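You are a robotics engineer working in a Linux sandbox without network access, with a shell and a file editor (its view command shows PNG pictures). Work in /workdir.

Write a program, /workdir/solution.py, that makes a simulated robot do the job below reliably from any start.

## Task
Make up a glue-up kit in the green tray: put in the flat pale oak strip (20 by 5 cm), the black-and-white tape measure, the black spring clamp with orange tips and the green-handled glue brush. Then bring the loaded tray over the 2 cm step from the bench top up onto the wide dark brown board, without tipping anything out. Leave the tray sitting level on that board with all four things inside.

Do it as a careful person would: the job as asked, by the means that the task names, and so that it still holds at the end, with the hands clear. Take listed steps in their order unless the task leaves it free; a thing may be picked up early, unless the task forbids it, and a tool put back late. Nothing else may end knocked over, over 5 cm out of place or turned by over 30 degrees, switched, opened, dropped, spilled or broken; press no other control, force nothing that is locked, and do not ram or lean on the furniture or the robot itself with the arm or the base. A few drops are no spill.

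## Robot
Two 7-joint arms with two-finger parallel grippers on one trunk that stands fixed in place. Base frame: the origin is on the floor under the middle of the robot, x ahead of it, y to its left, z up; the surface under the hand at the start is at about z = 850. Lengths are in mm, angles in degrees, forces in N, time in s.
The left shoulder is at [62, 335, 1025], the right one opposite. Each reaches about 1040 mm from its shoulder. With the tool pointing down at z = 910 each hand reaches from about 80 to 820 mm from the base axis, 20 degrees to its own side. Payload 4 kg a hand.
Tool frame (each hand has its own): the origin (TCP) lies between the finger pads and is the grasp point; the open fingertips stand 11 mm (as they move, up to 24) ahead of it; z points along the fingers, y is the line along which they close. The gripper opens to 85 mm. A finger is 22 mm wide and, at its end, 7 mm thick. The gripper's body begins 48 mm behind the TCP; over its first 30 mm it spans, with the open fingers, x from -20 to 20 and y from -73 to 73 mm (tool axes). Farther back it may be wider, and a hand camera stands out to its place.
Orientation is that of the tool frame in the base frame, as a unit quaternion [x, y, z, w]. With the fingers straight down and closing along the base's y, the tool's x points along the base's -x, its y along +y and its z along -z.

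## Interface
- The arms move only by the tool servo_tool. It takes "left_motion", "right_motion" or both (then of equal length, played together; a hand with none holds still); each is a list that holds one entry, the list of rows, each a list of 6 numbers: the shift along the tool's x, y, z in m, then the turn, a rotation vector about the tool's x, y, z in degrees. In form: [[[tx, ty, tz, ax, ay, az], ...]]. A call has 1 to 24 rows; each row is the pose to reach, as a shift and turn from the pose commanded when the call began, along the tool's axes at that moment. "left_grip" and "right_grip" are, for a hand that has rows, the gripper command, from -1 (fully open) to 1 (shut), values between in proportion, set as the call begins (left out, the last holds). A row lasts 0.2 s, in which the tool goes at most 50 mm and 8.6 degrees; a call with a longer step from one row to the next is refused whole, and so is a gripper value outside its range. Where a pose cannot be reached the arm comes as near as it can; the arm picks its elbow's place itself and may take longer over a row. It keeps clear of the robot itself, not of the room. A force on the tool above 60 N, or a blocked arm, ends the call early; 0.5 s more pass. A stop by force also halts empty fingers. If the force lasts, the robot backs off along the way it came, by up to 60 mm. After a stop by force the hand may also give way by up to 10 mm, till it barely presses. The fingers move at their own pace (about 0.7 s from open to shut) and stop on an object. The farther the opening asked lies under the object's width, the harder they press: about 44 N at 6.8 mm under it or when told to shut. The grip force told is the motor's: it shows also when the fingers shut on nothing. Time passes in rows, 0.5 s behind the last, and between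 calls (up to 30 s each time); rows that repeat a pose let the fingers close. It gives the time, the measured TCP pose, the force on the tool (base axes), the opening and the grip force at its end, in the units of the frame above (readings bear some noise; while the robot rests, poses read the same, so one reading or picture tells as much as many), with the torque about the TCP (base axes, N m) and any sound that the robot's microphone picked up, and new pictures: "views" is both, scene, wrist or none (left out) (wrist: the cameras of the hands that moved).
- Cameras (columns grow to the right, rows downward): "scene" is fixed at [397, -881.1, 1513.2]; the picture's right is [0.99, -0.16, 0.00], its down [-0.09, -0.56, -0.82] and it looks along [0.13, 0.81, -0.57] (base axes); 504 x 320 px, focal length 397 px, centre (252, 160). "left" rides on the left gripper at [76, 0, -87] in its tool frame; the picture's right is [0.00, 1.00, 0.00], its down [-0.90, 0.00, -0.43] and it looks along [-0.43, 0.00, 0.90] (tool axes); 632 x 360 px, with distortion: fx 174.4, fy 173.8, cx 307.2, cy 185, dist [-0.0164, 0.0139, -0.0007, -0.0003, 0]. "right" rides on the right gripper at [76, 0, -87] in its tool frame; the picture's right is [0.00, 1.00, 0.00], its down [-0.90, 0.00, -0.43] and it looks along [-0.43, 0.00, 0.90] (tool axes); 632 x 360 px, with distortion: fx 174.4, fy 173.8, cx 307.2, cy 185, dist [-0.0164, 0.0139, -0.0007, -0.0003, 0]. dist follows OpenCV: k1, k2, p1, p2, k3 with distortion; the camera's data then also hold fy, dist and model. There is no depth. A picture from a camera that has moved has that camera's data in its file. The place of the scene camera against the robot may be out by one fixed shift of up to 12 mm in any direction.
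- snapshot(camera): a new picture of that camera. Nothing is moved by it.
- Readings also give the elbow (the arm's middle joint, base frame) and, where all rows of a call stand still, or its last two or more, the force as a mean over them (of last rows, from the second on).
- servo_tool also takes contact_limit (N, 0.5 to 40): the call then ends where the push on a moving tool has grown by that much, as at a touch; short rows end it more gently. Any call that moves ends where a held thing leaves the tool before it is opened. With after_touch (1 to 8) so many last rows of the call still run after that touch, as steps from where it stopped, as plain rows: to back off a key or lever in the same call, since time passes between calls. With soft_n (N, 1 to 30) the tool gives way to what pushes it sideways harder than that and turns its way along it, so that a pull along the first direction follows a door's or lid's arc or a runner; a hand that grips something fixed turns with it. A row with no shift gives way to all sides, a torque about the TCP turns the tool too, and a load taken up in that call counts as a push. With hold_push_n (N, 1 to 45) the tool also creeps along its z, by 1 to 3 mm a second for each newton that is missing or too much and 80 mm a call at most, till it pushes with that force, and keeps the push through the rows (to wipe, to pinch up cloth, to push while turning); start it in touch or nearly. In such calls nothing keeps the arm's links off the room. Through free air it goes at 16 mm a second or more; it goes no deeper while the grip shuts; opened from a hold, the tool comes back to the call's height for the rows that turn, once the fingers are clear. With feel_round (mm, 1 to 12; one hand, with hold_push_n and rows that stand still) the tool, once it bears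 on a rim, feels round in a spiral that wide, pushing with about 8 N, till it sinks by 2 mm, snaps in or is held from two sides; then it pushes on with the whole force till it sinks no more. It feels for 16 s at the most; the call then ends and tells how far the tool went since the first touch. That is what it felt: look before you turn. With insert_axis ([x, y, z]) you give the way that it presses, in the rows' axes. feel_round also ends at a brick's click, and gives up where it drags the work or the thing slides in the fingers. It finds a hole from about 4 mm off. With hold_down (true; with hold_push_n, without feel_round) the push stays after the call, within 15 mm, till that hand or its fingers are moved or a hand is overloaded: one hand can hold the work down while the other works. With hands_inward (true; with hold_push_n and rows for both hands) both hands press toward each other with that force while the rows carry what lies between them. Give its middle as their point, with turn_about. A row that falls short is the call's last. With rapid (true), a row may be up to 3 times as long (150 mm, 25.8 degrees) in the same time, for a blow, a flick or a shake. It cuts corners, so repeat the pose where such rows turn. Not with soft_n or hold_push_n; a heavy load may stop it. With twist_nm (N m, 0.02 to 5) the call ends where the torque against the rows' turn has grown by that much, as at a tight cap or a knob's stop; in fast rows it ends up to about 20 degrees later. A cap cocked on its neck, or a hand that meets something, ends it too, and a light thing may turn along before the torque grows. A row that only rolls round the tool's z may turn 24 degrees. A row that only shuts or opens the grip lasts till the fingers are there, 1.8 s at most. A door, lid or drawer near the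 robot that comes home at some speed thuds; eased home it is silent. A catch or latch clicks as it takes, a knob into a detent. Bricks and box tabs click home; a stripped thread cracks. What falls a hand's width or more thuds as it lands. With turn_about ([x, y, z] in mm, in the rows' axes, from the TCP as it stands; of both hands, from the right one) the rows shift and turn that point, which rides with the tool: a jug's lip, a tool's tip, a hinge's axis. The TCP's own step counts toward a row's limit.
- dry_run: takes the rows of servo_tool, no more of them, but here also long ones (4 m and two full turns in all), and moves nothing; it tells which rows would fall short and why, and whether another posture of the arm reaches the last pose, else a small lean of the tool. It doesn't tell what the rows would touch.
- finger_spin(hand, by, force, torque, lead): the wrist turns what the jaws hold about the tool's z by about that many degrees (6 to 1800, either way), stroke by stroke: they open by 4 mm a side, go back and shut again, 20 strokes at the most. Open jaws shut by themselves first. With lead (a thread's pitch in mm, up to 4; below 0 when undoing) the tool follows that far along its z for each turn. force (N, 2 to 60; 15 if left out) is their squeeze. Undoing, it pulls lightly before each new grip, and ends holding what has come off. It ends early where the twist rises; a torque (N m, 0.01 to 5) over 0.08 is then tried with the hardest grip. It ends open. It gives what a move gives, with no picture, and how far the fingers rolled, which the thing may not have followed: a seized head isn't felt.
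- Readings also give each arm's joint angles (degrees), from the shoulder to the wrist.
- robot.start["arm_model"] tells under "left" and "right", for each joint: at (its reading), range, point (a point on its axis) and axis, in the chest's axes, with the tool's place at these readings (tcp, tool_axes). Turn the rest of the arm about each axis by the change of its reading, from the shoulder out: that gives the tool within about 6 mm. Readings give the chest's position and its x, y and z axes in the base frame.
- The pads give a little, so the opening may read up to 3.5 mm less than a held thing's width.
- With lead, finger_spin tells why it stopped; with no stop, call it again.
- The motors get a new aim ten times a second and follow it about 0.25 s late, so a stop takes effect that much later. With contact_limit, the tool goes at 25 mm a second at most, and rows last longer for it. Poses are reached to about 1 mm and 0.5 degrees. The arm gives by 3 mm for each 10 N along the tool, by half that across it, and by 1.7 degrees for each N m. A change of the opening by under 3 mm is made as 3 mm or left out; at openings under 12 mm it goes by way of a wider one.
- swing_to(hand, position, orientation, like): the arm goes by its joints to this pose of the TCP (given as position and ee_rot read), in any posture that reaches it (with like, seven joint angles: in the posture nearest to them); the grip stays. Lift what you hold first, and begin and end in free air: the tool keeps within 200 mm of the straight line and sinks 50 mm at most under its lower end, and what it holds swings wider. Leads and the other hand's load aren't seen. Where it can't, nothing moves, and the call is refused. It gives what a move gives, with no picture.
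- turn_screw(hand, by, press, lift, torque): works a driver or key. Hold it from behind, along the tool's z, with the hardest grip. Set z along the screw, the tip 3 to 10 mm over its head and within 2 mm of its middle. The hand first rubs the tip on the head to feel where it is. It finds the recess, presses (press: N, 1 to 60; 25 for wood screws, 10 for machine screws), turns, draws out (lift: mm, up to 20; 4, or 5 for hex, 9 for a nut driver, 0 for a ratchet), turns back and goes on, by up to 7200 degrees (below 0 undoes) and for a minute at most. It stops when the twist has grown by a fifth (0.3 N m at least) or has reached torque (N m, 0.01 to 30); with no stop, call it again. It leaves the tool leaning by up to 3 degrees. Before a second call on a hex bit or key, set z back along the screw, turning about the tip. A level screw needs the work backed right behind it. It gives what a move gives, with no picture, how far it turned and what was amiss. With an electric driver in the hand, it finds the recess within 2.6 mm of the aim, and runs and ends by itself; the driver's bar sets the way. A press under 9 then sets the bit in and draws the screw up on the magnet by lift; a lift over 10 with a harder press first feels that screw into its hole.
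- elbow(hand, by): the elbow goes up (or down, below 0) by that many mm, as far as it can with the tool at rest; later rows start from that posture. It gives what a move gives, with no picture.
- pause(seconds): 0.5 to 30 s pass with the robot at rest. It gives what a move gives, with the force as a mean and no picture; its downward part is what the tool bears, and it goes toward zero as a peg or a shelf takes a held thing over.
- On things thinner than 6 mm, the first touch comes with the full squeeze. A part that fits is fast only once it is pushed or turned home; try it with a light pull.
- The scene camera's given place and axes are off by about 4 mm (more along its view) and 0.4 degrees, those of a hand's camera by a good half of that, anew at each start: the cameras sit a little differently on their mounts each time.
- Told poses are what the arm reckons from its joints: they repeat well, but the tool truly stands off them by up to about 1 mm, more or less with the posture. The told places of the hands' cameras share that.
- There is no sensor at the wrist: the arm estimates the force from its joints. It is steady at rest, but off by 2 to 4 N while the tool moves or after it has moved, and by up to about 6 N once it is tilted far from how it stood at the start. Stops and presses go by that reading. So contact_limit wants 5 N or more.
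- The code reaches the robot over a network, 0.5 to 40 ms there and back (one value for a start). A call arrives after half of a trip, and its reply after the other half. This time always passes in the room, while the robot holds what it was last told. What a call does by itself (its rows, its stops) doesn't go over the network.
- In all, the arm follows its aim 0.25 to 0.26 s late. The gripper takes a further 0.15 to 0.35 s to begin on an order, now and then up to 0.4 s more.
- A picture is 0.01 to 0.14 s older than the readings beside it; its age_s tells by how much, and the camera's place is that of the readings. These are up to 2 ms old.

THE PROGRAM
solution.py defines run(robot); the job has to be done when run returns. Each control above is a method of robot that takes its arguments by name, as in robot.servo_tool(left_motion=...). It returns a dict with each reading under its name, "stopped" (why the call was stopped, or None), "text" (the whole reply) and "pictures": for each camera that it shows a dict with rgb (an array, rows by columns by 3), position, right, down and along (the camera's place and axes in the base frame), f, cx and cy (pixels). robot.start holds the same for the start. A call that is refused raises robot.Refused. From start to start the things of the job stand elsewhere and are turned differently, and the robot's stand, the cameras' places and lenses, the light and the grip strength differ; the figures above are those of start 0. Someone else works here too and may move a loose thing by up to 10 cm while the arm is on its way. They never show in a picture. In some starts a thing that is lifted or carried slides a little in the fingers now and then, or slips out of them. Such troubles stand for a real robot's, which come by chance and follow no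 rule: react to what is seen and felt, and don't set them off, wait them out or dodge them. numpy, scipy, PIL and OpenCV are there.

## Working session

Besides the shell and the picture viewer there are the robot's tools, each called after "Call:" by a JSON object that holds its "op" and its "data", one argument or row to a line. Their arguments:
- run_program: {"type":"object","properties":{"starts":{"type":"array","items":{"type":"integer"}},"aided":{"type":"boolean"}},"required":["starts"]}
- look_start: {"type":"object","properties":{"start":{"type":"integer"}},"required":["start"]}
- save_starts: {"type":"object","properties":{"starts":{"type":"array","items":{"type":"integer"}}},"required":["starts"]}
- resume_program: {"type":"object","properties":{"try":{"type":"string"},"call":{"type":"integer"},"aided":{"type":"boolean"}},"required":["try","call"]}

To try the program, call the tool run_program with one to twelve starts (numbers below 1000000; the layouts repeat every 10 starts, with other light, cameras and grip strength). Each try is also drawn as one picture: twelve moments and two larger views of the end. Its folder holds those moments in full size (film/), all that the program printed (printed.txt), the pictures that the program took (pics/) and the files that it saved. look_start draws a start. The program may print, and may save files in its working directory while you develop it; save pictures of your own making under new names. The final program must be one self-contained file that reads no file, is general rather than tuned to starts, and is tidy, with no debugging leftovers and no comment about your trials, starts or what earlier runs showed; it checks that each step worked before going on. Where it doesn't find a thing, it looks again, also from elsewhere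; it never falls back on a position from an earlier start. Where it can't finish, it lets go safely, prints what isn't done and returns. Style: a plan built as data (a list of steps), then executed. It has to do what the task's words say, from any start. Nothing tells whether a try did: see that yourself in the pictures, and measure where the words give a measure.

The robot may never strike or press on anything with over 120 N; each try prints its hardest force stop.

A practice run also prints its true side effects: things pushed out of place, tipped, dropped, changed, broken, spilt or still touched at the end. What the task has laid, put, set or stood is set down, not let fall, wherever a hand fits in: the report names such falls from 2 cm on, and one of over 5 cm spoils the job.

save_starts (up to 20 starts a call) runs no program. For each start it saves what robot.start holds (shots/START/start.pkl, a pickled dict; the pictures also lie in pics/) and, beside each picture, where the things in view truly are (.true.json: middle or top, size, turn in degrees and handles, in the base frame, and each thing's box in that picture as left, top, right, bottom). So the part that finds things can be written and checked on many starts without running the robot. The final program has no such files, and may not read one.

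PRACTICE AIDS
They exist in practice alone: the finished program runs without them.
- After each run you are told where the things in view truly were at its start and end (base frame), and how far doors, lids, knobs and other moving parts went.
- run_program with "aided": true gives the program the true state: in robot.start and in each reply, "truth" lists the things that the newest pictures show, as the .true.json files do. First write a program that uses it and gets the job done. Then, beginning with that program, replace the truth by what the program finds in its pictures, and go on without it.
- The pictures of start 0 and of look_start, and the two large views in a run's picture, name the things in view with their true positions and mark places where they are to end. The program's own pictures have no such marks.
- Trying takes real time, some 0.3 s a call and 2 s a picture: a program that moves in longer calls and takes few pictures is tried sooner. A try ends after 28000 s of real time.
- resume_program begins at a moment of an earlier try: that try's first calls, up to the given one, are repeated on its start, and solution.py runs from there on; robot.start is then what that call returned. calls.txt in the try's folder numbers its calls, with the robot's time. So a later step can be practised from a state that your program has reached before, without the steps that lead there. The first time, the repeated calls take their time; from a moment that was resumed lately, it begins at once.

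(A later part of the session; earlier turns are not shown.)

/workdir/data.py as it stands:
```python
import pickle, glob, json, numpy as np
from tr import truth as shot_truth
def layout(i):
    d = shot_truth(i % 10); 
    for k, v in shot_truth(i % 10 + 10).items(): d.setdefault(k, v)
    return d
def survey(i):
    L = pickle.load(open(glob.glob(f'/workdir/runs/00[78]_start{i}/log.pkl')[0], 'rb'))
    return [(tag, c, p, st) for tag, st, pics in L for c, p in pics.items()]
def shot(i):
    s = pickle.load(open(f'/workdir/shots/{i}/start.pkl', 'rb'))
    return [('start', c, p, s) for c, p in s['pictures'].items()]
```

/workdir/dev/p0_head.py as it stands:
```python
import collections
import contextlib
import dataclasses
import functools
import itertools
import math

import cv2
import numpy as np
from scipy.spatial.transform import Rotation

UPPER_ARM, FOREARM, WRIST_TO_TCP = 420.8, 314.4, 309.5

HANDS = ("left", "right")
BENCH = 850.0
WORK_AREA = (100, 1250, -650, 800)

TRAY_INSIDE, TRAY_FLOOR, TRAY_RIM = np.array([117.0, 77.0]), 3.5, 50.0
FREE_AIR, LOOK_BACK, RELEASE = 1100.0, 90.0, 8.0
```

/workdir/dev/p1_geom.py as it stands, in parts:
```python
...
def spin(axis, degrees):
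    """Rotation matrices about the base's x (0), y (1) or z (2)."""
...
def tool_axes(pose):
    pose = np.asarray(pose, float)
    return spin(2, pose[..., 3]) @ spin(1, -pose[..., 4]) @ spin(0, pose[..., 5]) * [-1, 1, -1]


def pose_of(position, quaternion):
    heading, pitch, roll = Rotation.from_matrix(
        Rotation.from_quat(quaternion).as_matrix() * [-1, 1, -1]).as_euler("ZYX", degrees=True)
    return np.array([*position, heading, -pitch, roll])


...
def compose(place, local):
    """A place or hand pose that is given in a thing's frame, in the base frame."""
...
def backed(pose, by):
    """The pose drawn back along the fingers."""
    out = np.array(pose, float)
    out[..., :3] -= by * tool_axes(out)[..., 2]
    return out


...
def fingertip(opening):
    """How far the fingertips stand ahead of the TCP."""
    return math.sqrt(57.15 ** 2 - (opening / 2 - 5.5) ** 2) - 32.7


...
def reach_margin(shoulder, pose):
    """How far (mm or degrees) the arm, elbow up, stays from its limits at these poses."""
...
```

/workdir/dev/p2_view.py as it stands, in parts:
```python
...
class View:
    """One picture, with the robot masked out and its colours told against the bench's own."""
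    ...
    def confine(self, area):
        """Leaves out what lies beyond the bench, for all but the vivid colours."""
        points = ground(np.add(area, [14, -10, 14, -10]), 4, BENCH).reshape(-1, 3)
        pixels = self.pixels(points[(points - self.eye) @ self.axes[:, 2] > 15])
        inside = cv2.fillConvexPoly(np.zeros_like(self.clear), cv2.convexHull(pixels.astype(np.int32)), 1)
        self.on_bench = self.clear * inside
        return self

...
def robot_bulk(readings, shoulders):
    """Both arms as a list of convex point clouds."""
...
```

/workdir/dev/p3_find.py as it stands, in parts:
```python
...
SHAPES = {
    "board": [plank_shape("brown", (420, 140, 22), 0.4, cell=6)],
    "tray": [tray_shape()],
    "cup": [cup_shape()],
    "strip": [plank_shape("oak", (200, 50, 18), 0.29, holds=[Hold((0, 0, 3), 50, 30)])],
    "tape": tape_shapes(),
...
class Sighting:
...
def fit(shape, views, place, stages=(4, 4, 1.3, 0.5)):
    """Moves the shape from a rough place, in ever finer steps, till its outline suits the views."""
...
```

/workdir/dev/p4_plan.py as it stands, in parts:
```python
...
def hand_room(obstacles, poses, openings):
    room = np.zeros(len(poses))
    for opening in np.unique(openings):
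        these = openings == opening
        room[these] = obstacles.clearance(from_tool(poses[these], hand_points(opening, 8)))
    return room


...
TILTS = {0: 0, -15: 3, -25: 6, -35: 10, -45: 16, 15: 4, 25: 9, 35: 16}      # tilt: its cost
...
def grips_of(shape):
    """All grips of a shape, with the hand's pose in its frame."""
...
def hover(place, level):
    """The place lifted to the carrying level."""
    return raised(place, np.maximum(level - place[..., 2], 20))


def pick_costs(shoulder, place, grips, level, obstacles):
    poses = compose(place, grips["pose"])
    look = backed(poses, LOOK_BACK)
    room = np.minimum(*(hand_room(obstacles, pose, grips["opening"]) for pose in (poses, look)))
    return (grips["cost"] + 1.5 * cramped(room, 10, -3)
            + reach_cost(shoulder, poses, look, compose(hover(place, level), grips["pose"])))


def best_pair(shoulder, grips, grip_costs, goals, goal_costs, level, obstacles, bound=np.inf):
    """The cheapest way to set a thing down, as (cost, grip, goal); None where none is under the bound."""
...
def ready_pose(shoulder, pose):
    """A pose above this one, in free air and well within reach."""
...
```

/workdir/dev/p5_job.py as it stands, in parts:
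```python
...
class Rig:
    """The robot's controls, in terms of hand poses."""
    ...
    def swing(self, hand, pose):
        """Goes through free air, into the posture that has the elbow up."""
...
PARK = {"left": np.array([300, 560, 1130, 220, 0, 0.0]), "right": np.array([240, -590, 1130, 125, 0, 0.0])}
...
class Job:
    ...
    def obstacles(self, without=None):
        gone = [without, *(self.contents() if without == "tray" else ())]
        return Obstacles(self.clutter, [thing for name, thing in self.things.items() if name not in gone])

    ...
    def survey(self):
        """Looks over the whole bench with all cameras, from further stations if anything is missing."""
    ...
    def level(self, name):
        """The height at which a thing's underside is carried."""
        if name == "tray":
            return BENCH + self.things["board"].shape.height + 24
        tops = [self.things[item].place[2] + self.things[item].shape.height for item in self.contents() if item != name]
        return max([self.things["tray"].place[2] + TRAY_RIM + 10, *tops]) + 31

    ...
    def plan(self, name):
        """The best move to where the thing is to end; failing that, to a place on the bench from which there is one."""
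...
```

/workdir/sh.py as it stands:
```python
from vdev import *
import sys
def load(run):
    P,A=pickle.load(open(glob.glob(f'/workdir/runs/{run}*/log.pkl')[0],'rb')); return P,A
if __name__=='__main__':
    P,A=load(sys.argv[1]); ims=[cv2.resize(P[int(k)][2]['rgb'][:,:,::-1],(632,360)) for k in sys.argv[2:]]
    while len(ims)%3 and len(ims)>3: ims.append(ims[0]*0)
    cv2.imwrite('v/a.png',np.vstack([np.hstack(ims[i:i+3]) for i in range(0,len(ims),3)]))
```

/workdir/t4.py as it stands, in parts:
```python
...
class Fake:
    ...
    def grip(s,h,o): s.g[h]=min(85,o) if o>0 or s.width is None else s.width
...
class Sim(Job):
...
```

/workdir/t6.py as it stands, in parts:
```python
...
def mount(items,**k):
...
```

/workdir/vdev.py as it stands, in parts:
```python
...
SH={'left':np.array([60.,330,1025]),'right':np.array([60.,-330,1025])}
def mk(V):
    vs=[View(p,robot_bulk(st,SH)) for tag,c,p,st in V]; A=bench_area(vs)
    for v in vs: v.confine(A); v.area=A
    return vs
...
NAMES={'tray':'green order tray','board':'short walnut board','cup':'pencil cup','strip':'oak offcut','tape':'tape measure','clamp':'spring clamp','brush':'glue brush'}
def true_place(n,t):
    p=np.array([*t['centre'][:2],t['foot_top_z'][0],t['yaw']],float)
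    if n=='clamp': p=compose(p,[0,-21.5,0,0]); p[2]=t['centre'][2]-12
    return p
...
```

```bash
cd /workdir; cat > t7.py <<'E'
from t6 import *
from sh import load
ITS=[]
for i in range(30,40):
    V=survey(i); vs=mk(V)
    for h in HANDS: ITS.append([(v,pose_of(st[h+'_position'],st[h+'_ee_rot']),min(st[h+'_finger_gap'],85)) for v,(tag,c,p,st) in zip(vs,V) if c==h and tag!='start'])
for L,W in itertools.product((36.5,37.5,38.5),(6.5,7.5,8.3)):
    r=[mount(it,L=L,W=W) for it in ITS[::2]]; S=np.array([x[0] for x in r]); print(L,W,np.round(np.mean([x[1] for x in r]),4),np.round(S.mean(0),1),np.round(S.std(0),1))
for run in ('011_start40','011_start43'):
    P,A=load(run); cal={}
    def item(k):
        n,c,p,r,T,th,held,sh=P[k]; return View(p,robot_bulk(r,SH)).confine(A),pose_of(r[c+'_position'],r[c+'_ee_rot']),min(r[c+'_finger_gap'],85)
    cal['left']=mount([item(0),item(1)])[0]; cal['right']=mount([item(2),item(3)])[0]; print(run,cal)
    E=[]
    for k,(n,c,p,r,T,th,held,sh) in enumerate(P):
        if c=='scene' or held or r[c+'_position'][2]>1060: continue
        v,pose,g=item(k); eye=v.eye.copy()
        for nm in ('tray','strip','brush','clamp','tape'):
            if NAMES[nm] not in T: continue
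            t=true_place(nm,T[NAMES[nm]]); e=[]
            if np.hypot(*(t[:2]-pose[:2]))>130: continue
            for q in (0,1):
                v.eye=np.float32(eye+q*tool_axes(pose)@cal[c]); s=fit(SHAPES[nm][0],[v],t); e.append((s.place-t)[:2]@spin(2,pose[3])[:2,:2])
            if s.seen>.6 and s.quality>.3: E.append((c=='left',*e[0],*e[1]))
    E=np.array(E)
    for l in (1,0): x=E[E[:,0]==l,1:]; print(l,len(x),np.round(x.mean(0),1),np.round(x.std(0),1))
E
python3 t7.py
```

```text
36.5 6.5 0.3754 [-0.5  0.5 -0.2] [1.7 1.  1.9]
36.5 7.5 0.3467 [-1.1  0.5 -0.1] [2.2 1.  2.2]
36.5 8.3 0.365 [-1.2  0.5 -0.2] [1.7 1.  1.9]
37.5 6.5 0.3685 [-0.5  0.5 -1.1] [1.8 1.  2. ]
37.5 7.5 0.3434 [-1.7  0.4  1. ] [1.8 1.  3. ]
37.5 8.3 0.3598 [-1.3  0.4 -0.1] [1.7 1.  1.7]
38.5 6.5 0.3565 [-0.6  0.5 -1.8] [1.8 1.  1.9]
38.5 7.5 0.3471 [-1.8  0.4  0.1] [1.7 1.  1.8]
38.5 8.3 0.3558 [-1.4  0.4  0.3] [1.7 1.  1.8]
011_start40 {'left': array([ 0.5, -0.5,  2.7]), 'right': array([-1.1, -1.3,  4.8])}
1 16 [ 1.9  0.2  1.1 -0.5] [1.3 1.  1.  0.7]
0 11 [1.3 2.5 0.9 0. ] [2.  1.7 1.2 0.8]
011_start43 {'left': array([-0.3,  0.8,  0.3]), 'right': array([-3.5,  3.2,  3. ])}
1 11 [ 0.3 -0.7  0.3  0.3] [0.8 0.7 1.1 0.7]
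0 13 [-3.  -4.1 -0.  -1.2] [2.5 2.3 2.  2.3]
```

```bash
cd /workdir; cat > t8.py <<'E'
import t6
from t6 import *
exec(open('t7.py').read().split('for L,W')[0])
def pe(opening,L=37.5,W=7.3,dz=0,e=0,X=11):
    tip=fingertip(opening)+dz; out=[]
    for s in (1,-1):
        a,m,b=s*opening/2,s*(opening/2+e),s*(opening/2+W)
        ring=[(X,b,tip-L),(X,a,tip-L),(-X,a,tip-L),(-X,a,tip),(X,a,tip),(X,b,tip)]
        out+=list(zip(ring[:-1],ring[1:]))+[((X,m,tip-L),(X,m,tip)),(ring[0],ring[5])]
    return np.array(out,float)
t6.pad_edges=pe
for L,W,e,dz in [(36.5,6,0,0),(36.5,6.5,0,0),(37,6.3,0,0),(36,6.3,0,0),(37.5,6.3,0,1),(37.5,7.5,1.2,0),(37.5,7.5,1.2,1),(37.5,7.5,1.2,-1),(36.5,7.5,1.2,0),(37.5,7,.7,0)]:
    r=[mount(it,L=L,W=W,e=e,dz=dz) for it in ITS]; S=np.array([x[0] for x in r]); sp=np.mean([np.abs(mount(it[:1],L=L,W=W,e=e,dz=dz)[0]-s).max() for it,s in zip(ITS,S)])
    print(L,W,e,dz,np.round(np.mean([x[1] for x in r]),4),np.round(S.mean(0),1),np.round(S.std(0),1),round(sp,2))
E
python3 t8.py
```

```text
36.5 6 0 0 0.38 [-1.5 -0.   1.9] [1.9 1.4 3. ] 0.26
36.5 6.5 0 0 0.374 [-1.2 -0.   1.8] [1.8 1.4 3. ] 0.19
37 6.3 0 0 0.3745 [-1.4  0.   1.5] [1.9 1.4 3.1] 0.22
36 6.3 0 0 0.3786 [-1.4 -0.   2.2] [1.8 1.4 3. ] 0.2
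37.5 6.3 0 1 0.3699 [-1.4 -0.   2. ] [1.8 1.4 3.1] 0.57
37.5 7.5 1.2 0 0.3745 [-0.2 -0.   0.5] [1.9 1.4 2.9] 0.25
37.5 7.5 1.2 1 0.3745 [-0.2 -0.   1.6] [1.9 1.4 3. ] 0.2
37.5 7.5 1.2 -1 0.3745 [-0.2  0.  -0.4] [1.9 1.4 3. ] 0.21
36.5 7.5 1.2 0 0.3835 [-0.2 -0.   1.5] [1.9 1.4 3. ] 0.18
37.5 7 0.7 0 0.3803 [-0.7  0.   0.7] [1.9 1.4 3. ] 0.18
```

```bash
cd /workdir; cat > t9.py <<'E'
from t4 import *
from sh import load
def state(run,k):
    P,A=load(run); j=Sim(0); j.bench=A; j.clutter=np.load(glob.glob(f'runs/{run}*/clutter.npy')[0]).astype(np.float32)+850
    j.things={n:Sighting(SHAPES[n][i],p.copy()) for n,(i,p) in P[k][5].items()}; return j
if __name__=='__main__':
    j=state('011_start43',-1); m=j.plan('tray'); p=backed(compose(j.things['tray'].place,m.grip['pose']),90); r=ready_pose(SH[m.hand],p)
    print(m.hand,np.round(p),np.round(r),reach_margin(SH[m.hand],r),m.goal)
E
python3 t9.py; grep -n -A6 "^RECOVER" runs/011_start43/dev.txt | tail -8 | cut -c1-150; grep -i -B1 -A1 refus runs/011_start43/calls.txt | head -8 | cut -c1-300
```

```text
left [414. -87. 960. 199. -45.   0.] [ 414.  -87. 1100.  199.  -45.    0.] 32.31087707243714 [925.         -33.7        872.          79.43350054]
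--
457:RECOVER
458-  #274 t576.8 swing l 340,280,1100,-180,-25,-0.0 m38 gap 24.1 F 1.5,0.8,-0.4 J 13,-2.9,6.7,60,-18     
459-  #275 snap left pic94
460-  #276 t579.4 swing l 660,300,1099,180,-25,0.0 m47 gap 24.1 F -0.1,1.3,-1.0 J 4.4,1.5,0.9,59,-3.4     
461-  #277 snap left pic95
462-  #278 t582.5 swing l 300,560,1130,-140,0.1,0.1 m25 gap 24.1 F 2.2,1.3,0.4 J -40,4.4,-0.3,89,4.3     
463-  #279 t585.9 swing r 370,-200,1100,180,-25,-0.2 m48 gap 71.9 F 0.6,-0.7,0.1 J 5.0,-23,7.7,58,-31     
```

```bash
cd /workdir; cat > dev/e8.py <<'E'

import pickle
def run(robot):
    rig=Rig(robot); R=np.random.default_rng(1); out=[]
    for h in HANDS: rig.swing(h,PARK[h])
    for k in range(700):
        h=HANDS[k%2]; sh=rig.shoulders[h]
        while True:
            p=np.array([R.uniform(200,950),R.uniform(-450,500),R.choice([880,970,1100]),R.uniform(-180,180),R.choice(list(TILTS)),0.])
            m=reach_margin(sh,p)
            if m>-6 and (m<10 or R.random()<.4 or backed(p,WRIST_TO_TCP)[0]<300): break
        here=rig.pose(h); ax=tool_axes(here)
        row=np.hstack([(p[:3]-here[:3])@ax/1000,Rotation.from_matrix(ax.T@tool_axes(p)).as_rotvec(degrees=True)])
        try: r=robot.dry_run(**{h+'_motion':[[row.tolist()]]}); t=r['text']
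        except robot.Refused as e: t='REF '+str(e); r={}
        out.append((h,p,float(m),t))
        if k==0: print(list(r))
    pickle.dump(out,open('log.pkl','wb'))
E
cat dev/p0_head.py dev/p1_geom.py dev/p2_view.py dev/p3_find.py dev/p4_plan.py dev/p5_job.py dev/e8.py > solution.py
```

```text
(no output)
```

Call:
{"op": "run_program", "data": {
  "starts": [3]
}}

```text
start 3: the program ran to its end; ended at 31 s after 702 calls; force stops 0; side effects: none; picture: runs/012_start3/film.png
truly, at the start (base frame, mm): oak offcut middle [541.0, 443.0, 859.0], turned 102.0 degrees; green order tray middle [527.0, -178.0, 875.0], turned -73.0 degrees; glue brush middle [417.0, 400.0, 856.0], turned 66.0 degrees; spring clamp middle [337.0, 86.0, 862.0], turned 138.0 degrees; tape measure middle [758.0, 30.0, 883.0], turned 88.0 degrees; short walnut board middle [921.0, -41.0, 861.0], turned -101.0 degrees; pencil middle [460.0, 84.0, 928.0], turned -120.0 degrees; pencil middle [488.0, 84.0, 928.0], turned -60.0 degrees; pencil middle [446.0, 107.0, 928.0], turned 180.0 degrees; pencil middle [502.0, 107.0, 928.0], turned 0.0 degrees; pencil middle [460.0, 130.0, 928.0], turned 120.0 degrees; pencil middle [488.0, 130.0, 928.0], turned 60.0 degrees; pencil cup middle [474.0, 107.0, 893.0], turned 0.0 degrees; g clamp middle [650.0, 168.0, 863.0], turned 25.0 degrees
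truly, at the end (base frame, mm): oak offcut middle [541.0, 443.0, 859.0], turned 102.0 degrees; green order tray middle [527.0, -178.0, 875.0], turned -73.0 degrees; glue brush middle [417.0, 400.0, 856.0], turned 66.0 degrees; spring clamp middle [337.0, 86.0, 862.0], turned 138.0 degrees; tape measure middle [758.0, 30.0, 883.0], turned 88.0 degrees; short walnut board middle [921.0, -41.0, 861.0], turned -101.0 degrees
['stopped', 'text', 'every row is in reach', 'pictures']
```

```bash
cd /workdir; python3 - <<'E'
from vdev import *
import re
O=pickle.load(open('runs/012_start3/log.pkl','rb'))
C=collections.Counter(re.sub(r'-?\d+(\.\d+)?','N',t)[:330] for h,p,m,t in O)
for t,c in C.most_common(12): print(c,t)
E
```

```text
610 every row is in reach
29 right hand would fall short: row N (row N: joint N, N at its end (N is at the shoulder); short by N mm and N degrees; another posture of the arm reaches the last pose)
15 left hand would fall short: row N (row N: joint N, N at its end (N is at the shoulder); short by N mm and N degrees; another posture of the arm reaches the last pose)
12 right hand would fall short: row N (row N: the arm would meet the robot's body; short by N mm and N degrees; another posture of the arm reaches the last pose)
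10 left hand would fall short: row N (row N: joint N at its end (N is at the shoulder); short by N mm and N degrees; another posture of the arm reaches the last pose)
9 right hand would fall short: row N (row N: joint N at its end (N is at the shoulder); short by N mm and N degrees; another posture of the arm reaches the last pose)
8 left hand would fall short: row N (row N: the arm would meet the robot's body; short by N mm and N degrees; another posture of the arm reaches the last pose)
3 right hand would fall short: row N (row N: the arm would meet the other arm; short by N mm and N degrees; no clear posture reaches the last pose from here; it does with the tool turned by [N, N, N] degrees about the base axes)
2 left hand would fall short: row N (row N: the arm would meet the other arm; short by N mm and N degrees; no clear posture reaches the last pose from here; it does with the tool turned by [N, N, N] degrees about the base axes)
1 right hand would fall short: row N (row N: joint N, N at its end (N is at the shoulder); short by N mm and N degrees; no clear posture reaches the last pose from here; it does with the tool turned by [N, N, N] degrees about the base axes)
1 left hand would fall short: row N (row N: the arm would meet the robot's body; short by N mm and N degrees; no clear posture reaches the last pose from here; it does with the tool turned by [N, N, N] degrees about the base axes)
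```

```bash
cd /workdir; python3 - <<'E'
from vdev import *
import re
O=pickle.load(open('runs/012_start3/log.pkl','rb'))
for h,p,m,t in O:
    w=backed(p,WRIST_TO_TCP)[:3]
    if 'no clear' in t: print(h[0],np.round(p[:5]),'w',np.round(w),round(m),t[t.index('(')+8:][:34])
print()
X=[(backed(p,WRIST_TO_TCP)[:3]*[1,1 if h=='left' else -1,1],m,'body' in t,h,p) for h,p,m,t in O]
for w,m,b,h,p in sorted(X,key=lambda x:x[0][0]):
    if w[0]<260 and w[1]<60: print(h[0],np.round(w),round(m),'BODY' if b else '')
E
```

```text
l [ 223. -401.  880.  157.  -35.] w [  59. -333. 1134.] 50 the arm would meet the other arm; 
r [ 391. -186. 1100.   10.  -35.] w [ 566. -156. 1354.] -5 joint 6, 7 at its end (1 is at the
l [ 249. -212.  970.   43.   35.] w [ 120. -334. 1224.] 8 the arm would meet the other arm; 
r [211. 283. 880. 160. -35.] w [  44.  344. 1134.] 26 the arm would meet the other arm; 
l [ 247. -299.  880.   21.   35.] w [  81. -362. 1134.] 23 the arm would meet the robot's bod
r [274. 269. 880. 139. -35.] w [ 140.  385. 1134.] 2 the arm would meet the other arm; 
r [ 253.  308.  970. -169.  -35.] w [  78.  275. 1224.] 45 the arm would meet the other arm; 

l [  42. -238. 1224.] 32 
r [  42.  -75. 1099.] 30 
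r [  44. -344. 1134.] 26 
r [  53. -134. 1224.] 45 BODY
l [  59. -333. 1134.] 50 
l [  59.  -26. 1099.] 23 
r [  66.   16. 1354.] 51 
r [  67.  -13. 1134.] 31 BODY
r [  76.   43. 1319.] 43 
r [  77. -268. 1134.] 39 
r [  78. -275. 1224.] 45 
l [  81. -362. 1134.] 23 BODY
r [  88. -210. 1224.] 34 
l [  98. -254. 1161.] 37 BODY
l [ 100. -122. 1224.] 45 BODY
l [ 103. -168. 1224.] 33 
r [ 117.   18. 1134.] 2 
l [ 117. -190. 1224.] 41 
l [ 120. -334. 1224.] 8 
l [ 124. -277. 1354.] -2 
r [ 132. -118. 1319.] 14 
l [ 134. -228. 1399.] 20 BODY
r [ 135.  -19. 1354.] 23 
r [ 140. -385. 1134.] 2 
r [ 141.   55. 1399.] 20 
r [ 146. -227. 1099.] 15 
l [ 154.    6. 1381.] 41 
l [ 155. -210. 1399.] 27 BODY
r [ 156.  -91. 1224.] 45 BODY
r [ 158. -101. 1251.] 47 BODY
r [ 159.  -45. 1251.] 46 BODY
l [ 160. -299. 1189.] 43 
l [ 161. -133. 1189.] 44 
r [ 162. -268. 1251.] 15 
l [ 165.   36. 1161.] 27 
l [ 167. -150. 1251.] 42 BODY
l [ 171.  -11. 1381.] 21 
r [ 172.   40. 1134.] 28 
l [ 173. -174. 1354.] 24 BODY
r [ 177. -243. 1251.] 44 
r [ 179. -175. 1251.] 30 
l [ 180. -251. 1319.] 48 
l [ 181.  -73. 1134.] 17 
l [ 183. -291. 1269.] 17 
r [ 184. -283. 1179.] 37 
l [ 185.   37. 1161.] 33 
r [ 187.  -11. 1251.] 21 
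r [ 189.  -87. 1399.] 36 BODY
l [ 196. -110. 1319.] 37 
r [ 199.  -15. 1224.] 31 
r [ 200. -144. 1399.] 15 
r [ 201. -118. 1381.] 32 BODY
l [ 202.  -73. 1280.] 50 
r [ 203.  -54. 1410.] 29 BODY
r [ 204.   45. 1269.] 30 
l [ 204. -144. 1399.] 23 
r [ 204.  -27. 1251.] 38 
r [ 205. -131. 1224.] 12 
l [ 205. -125. 1354.] 34 
l [ 207. -344. 1179.] 23 
l [ 208. -241. 1381.] 8 
r [ 208. -242. 1224.] 41 
l [ 208.  -44. 1399.] 16 
l [ 209. -227. 1410.] 13 
r [ 212.   10. 1354.] 29 
r [ 212.  -79. 1251.] 39 
r [ 212.   -8. 1134.] 20 
l [ 212.  -73. 1410.] 28 
r [ 213. -251. 1251.] 40 
r [ 215. -224. 1099.] 0 
l [ 215. -206. 1280.] 39 
l [ 216. -154. 1179.] 48 
r [ 221. -134. 1381.] 50 
r [ 222.   -2. 1410.] 30 
r [ 224. -238. 1251.] 38 
r [ 224. -115. 1269.] 48 
r [ 225.  -10. 1161.] 47 
r [ 225. -243. 1410.] 6 
r [ 225.  -81. 1099.] -2 
l [ 226. -298. 1099.] 38 
l [ 228. -265. 1161.] 30 
l [ 231. -315. 1134.] 44 
l [ 232. -181. 1190.] 10 BODY
r [ 236. -113. 1381.] 8 
r [ 236.  -94. 1224.] 43 
r [ 239. -203. 1134.] 22 BODY
l [ 242. -288. 1134.] 20 
l [ 243. -171. 1134.] 19 
r [ 244. -118. 1224.] 46 
r [ 245.  -45. 1280.] 37 BODY
l [ 245.   -7. 1319.] 50 
r [ 246.   -9. 1224.] 11 
r [ 246.  -95. 1179.] 31 
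l [ 248.  -74. 1269.] 29 
l [ 248. -139. 1189.] 29 
l [ 249.  -90. 1179.] 50 
l [ 249.  -21. 1354.] 33 
r [ 251. -165. 1190.] 30 BODY
l [ 251.   17. 1399.] 36 
r [ 252.  -66. 1269.] 43 
l [ 253. -115. 1354.] 33 
l [ 255.   43. 1410.] 30 
l [ 256.   -8. 1381.] 16 
l [ 257. -163. 1179.] 40 
l [ 257. -166. 1224.] 21 
r [ 258. -219. 1410.] 12 
r [ 260.  -44. 1354.] 42 
```

```bash
cd /workdir; python3 - <<'E'
from t9 import *
P,A=load('011_start43'); print([(k,P[k][0]) for k in range(12,20)])
j=state('011_start43',15); name='tape'; g=grips_of(j.things[name].shape); O=j.obstacles(); G=j.obstacles(name); lv=j.level(name); pl=j.things[name].place
goals=j.goals(name,G); print(pl,lv,len(goals[0]),np.isfinite(goals[1]).sum())
for h in HANDS:
    c=j.pick_costs(name,h,g,O); poses=compose(pl,g['pose'])
    for k in range(len(g)):
        ms=[reach_margin(SH[h],p) for p in (poses[k],backed(poses[k],90),compose(hover(pl,lv),g['pose'][k]))]
        if min(ms)>-15 and g['opening'][k]>50:
            b=best_pair(SH[h],g[k:k+1],np.zeros(1),*goals,lv,G)
            print(h,np.round(poses[k]),np.round(ms),np.round(hand_room(O,poses[k:k+1],g['opening'][k:k+1])),c[k].round(),b and (round(b[0]),np.round(b[2])))
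E
```

```text
[(12, 42), (13, 47), (14, 49), (15, 52), (16, 54), (17, 56), (18, 58), (19, 60)]
[760.5         35.7        850.          88.46463776] 941.0 4352 4352
left [761.  47. 898.  88. -45.   0.] [15.  5. -3.] [10.] inf (-55, array([ 515., -102.,  854.,  198.]))
right [760.  25. 898. 268. -45.   0.] [17. 17. -1.] [10.] inf (-43, array([ 507., -104.,  854.,  108.]))
```

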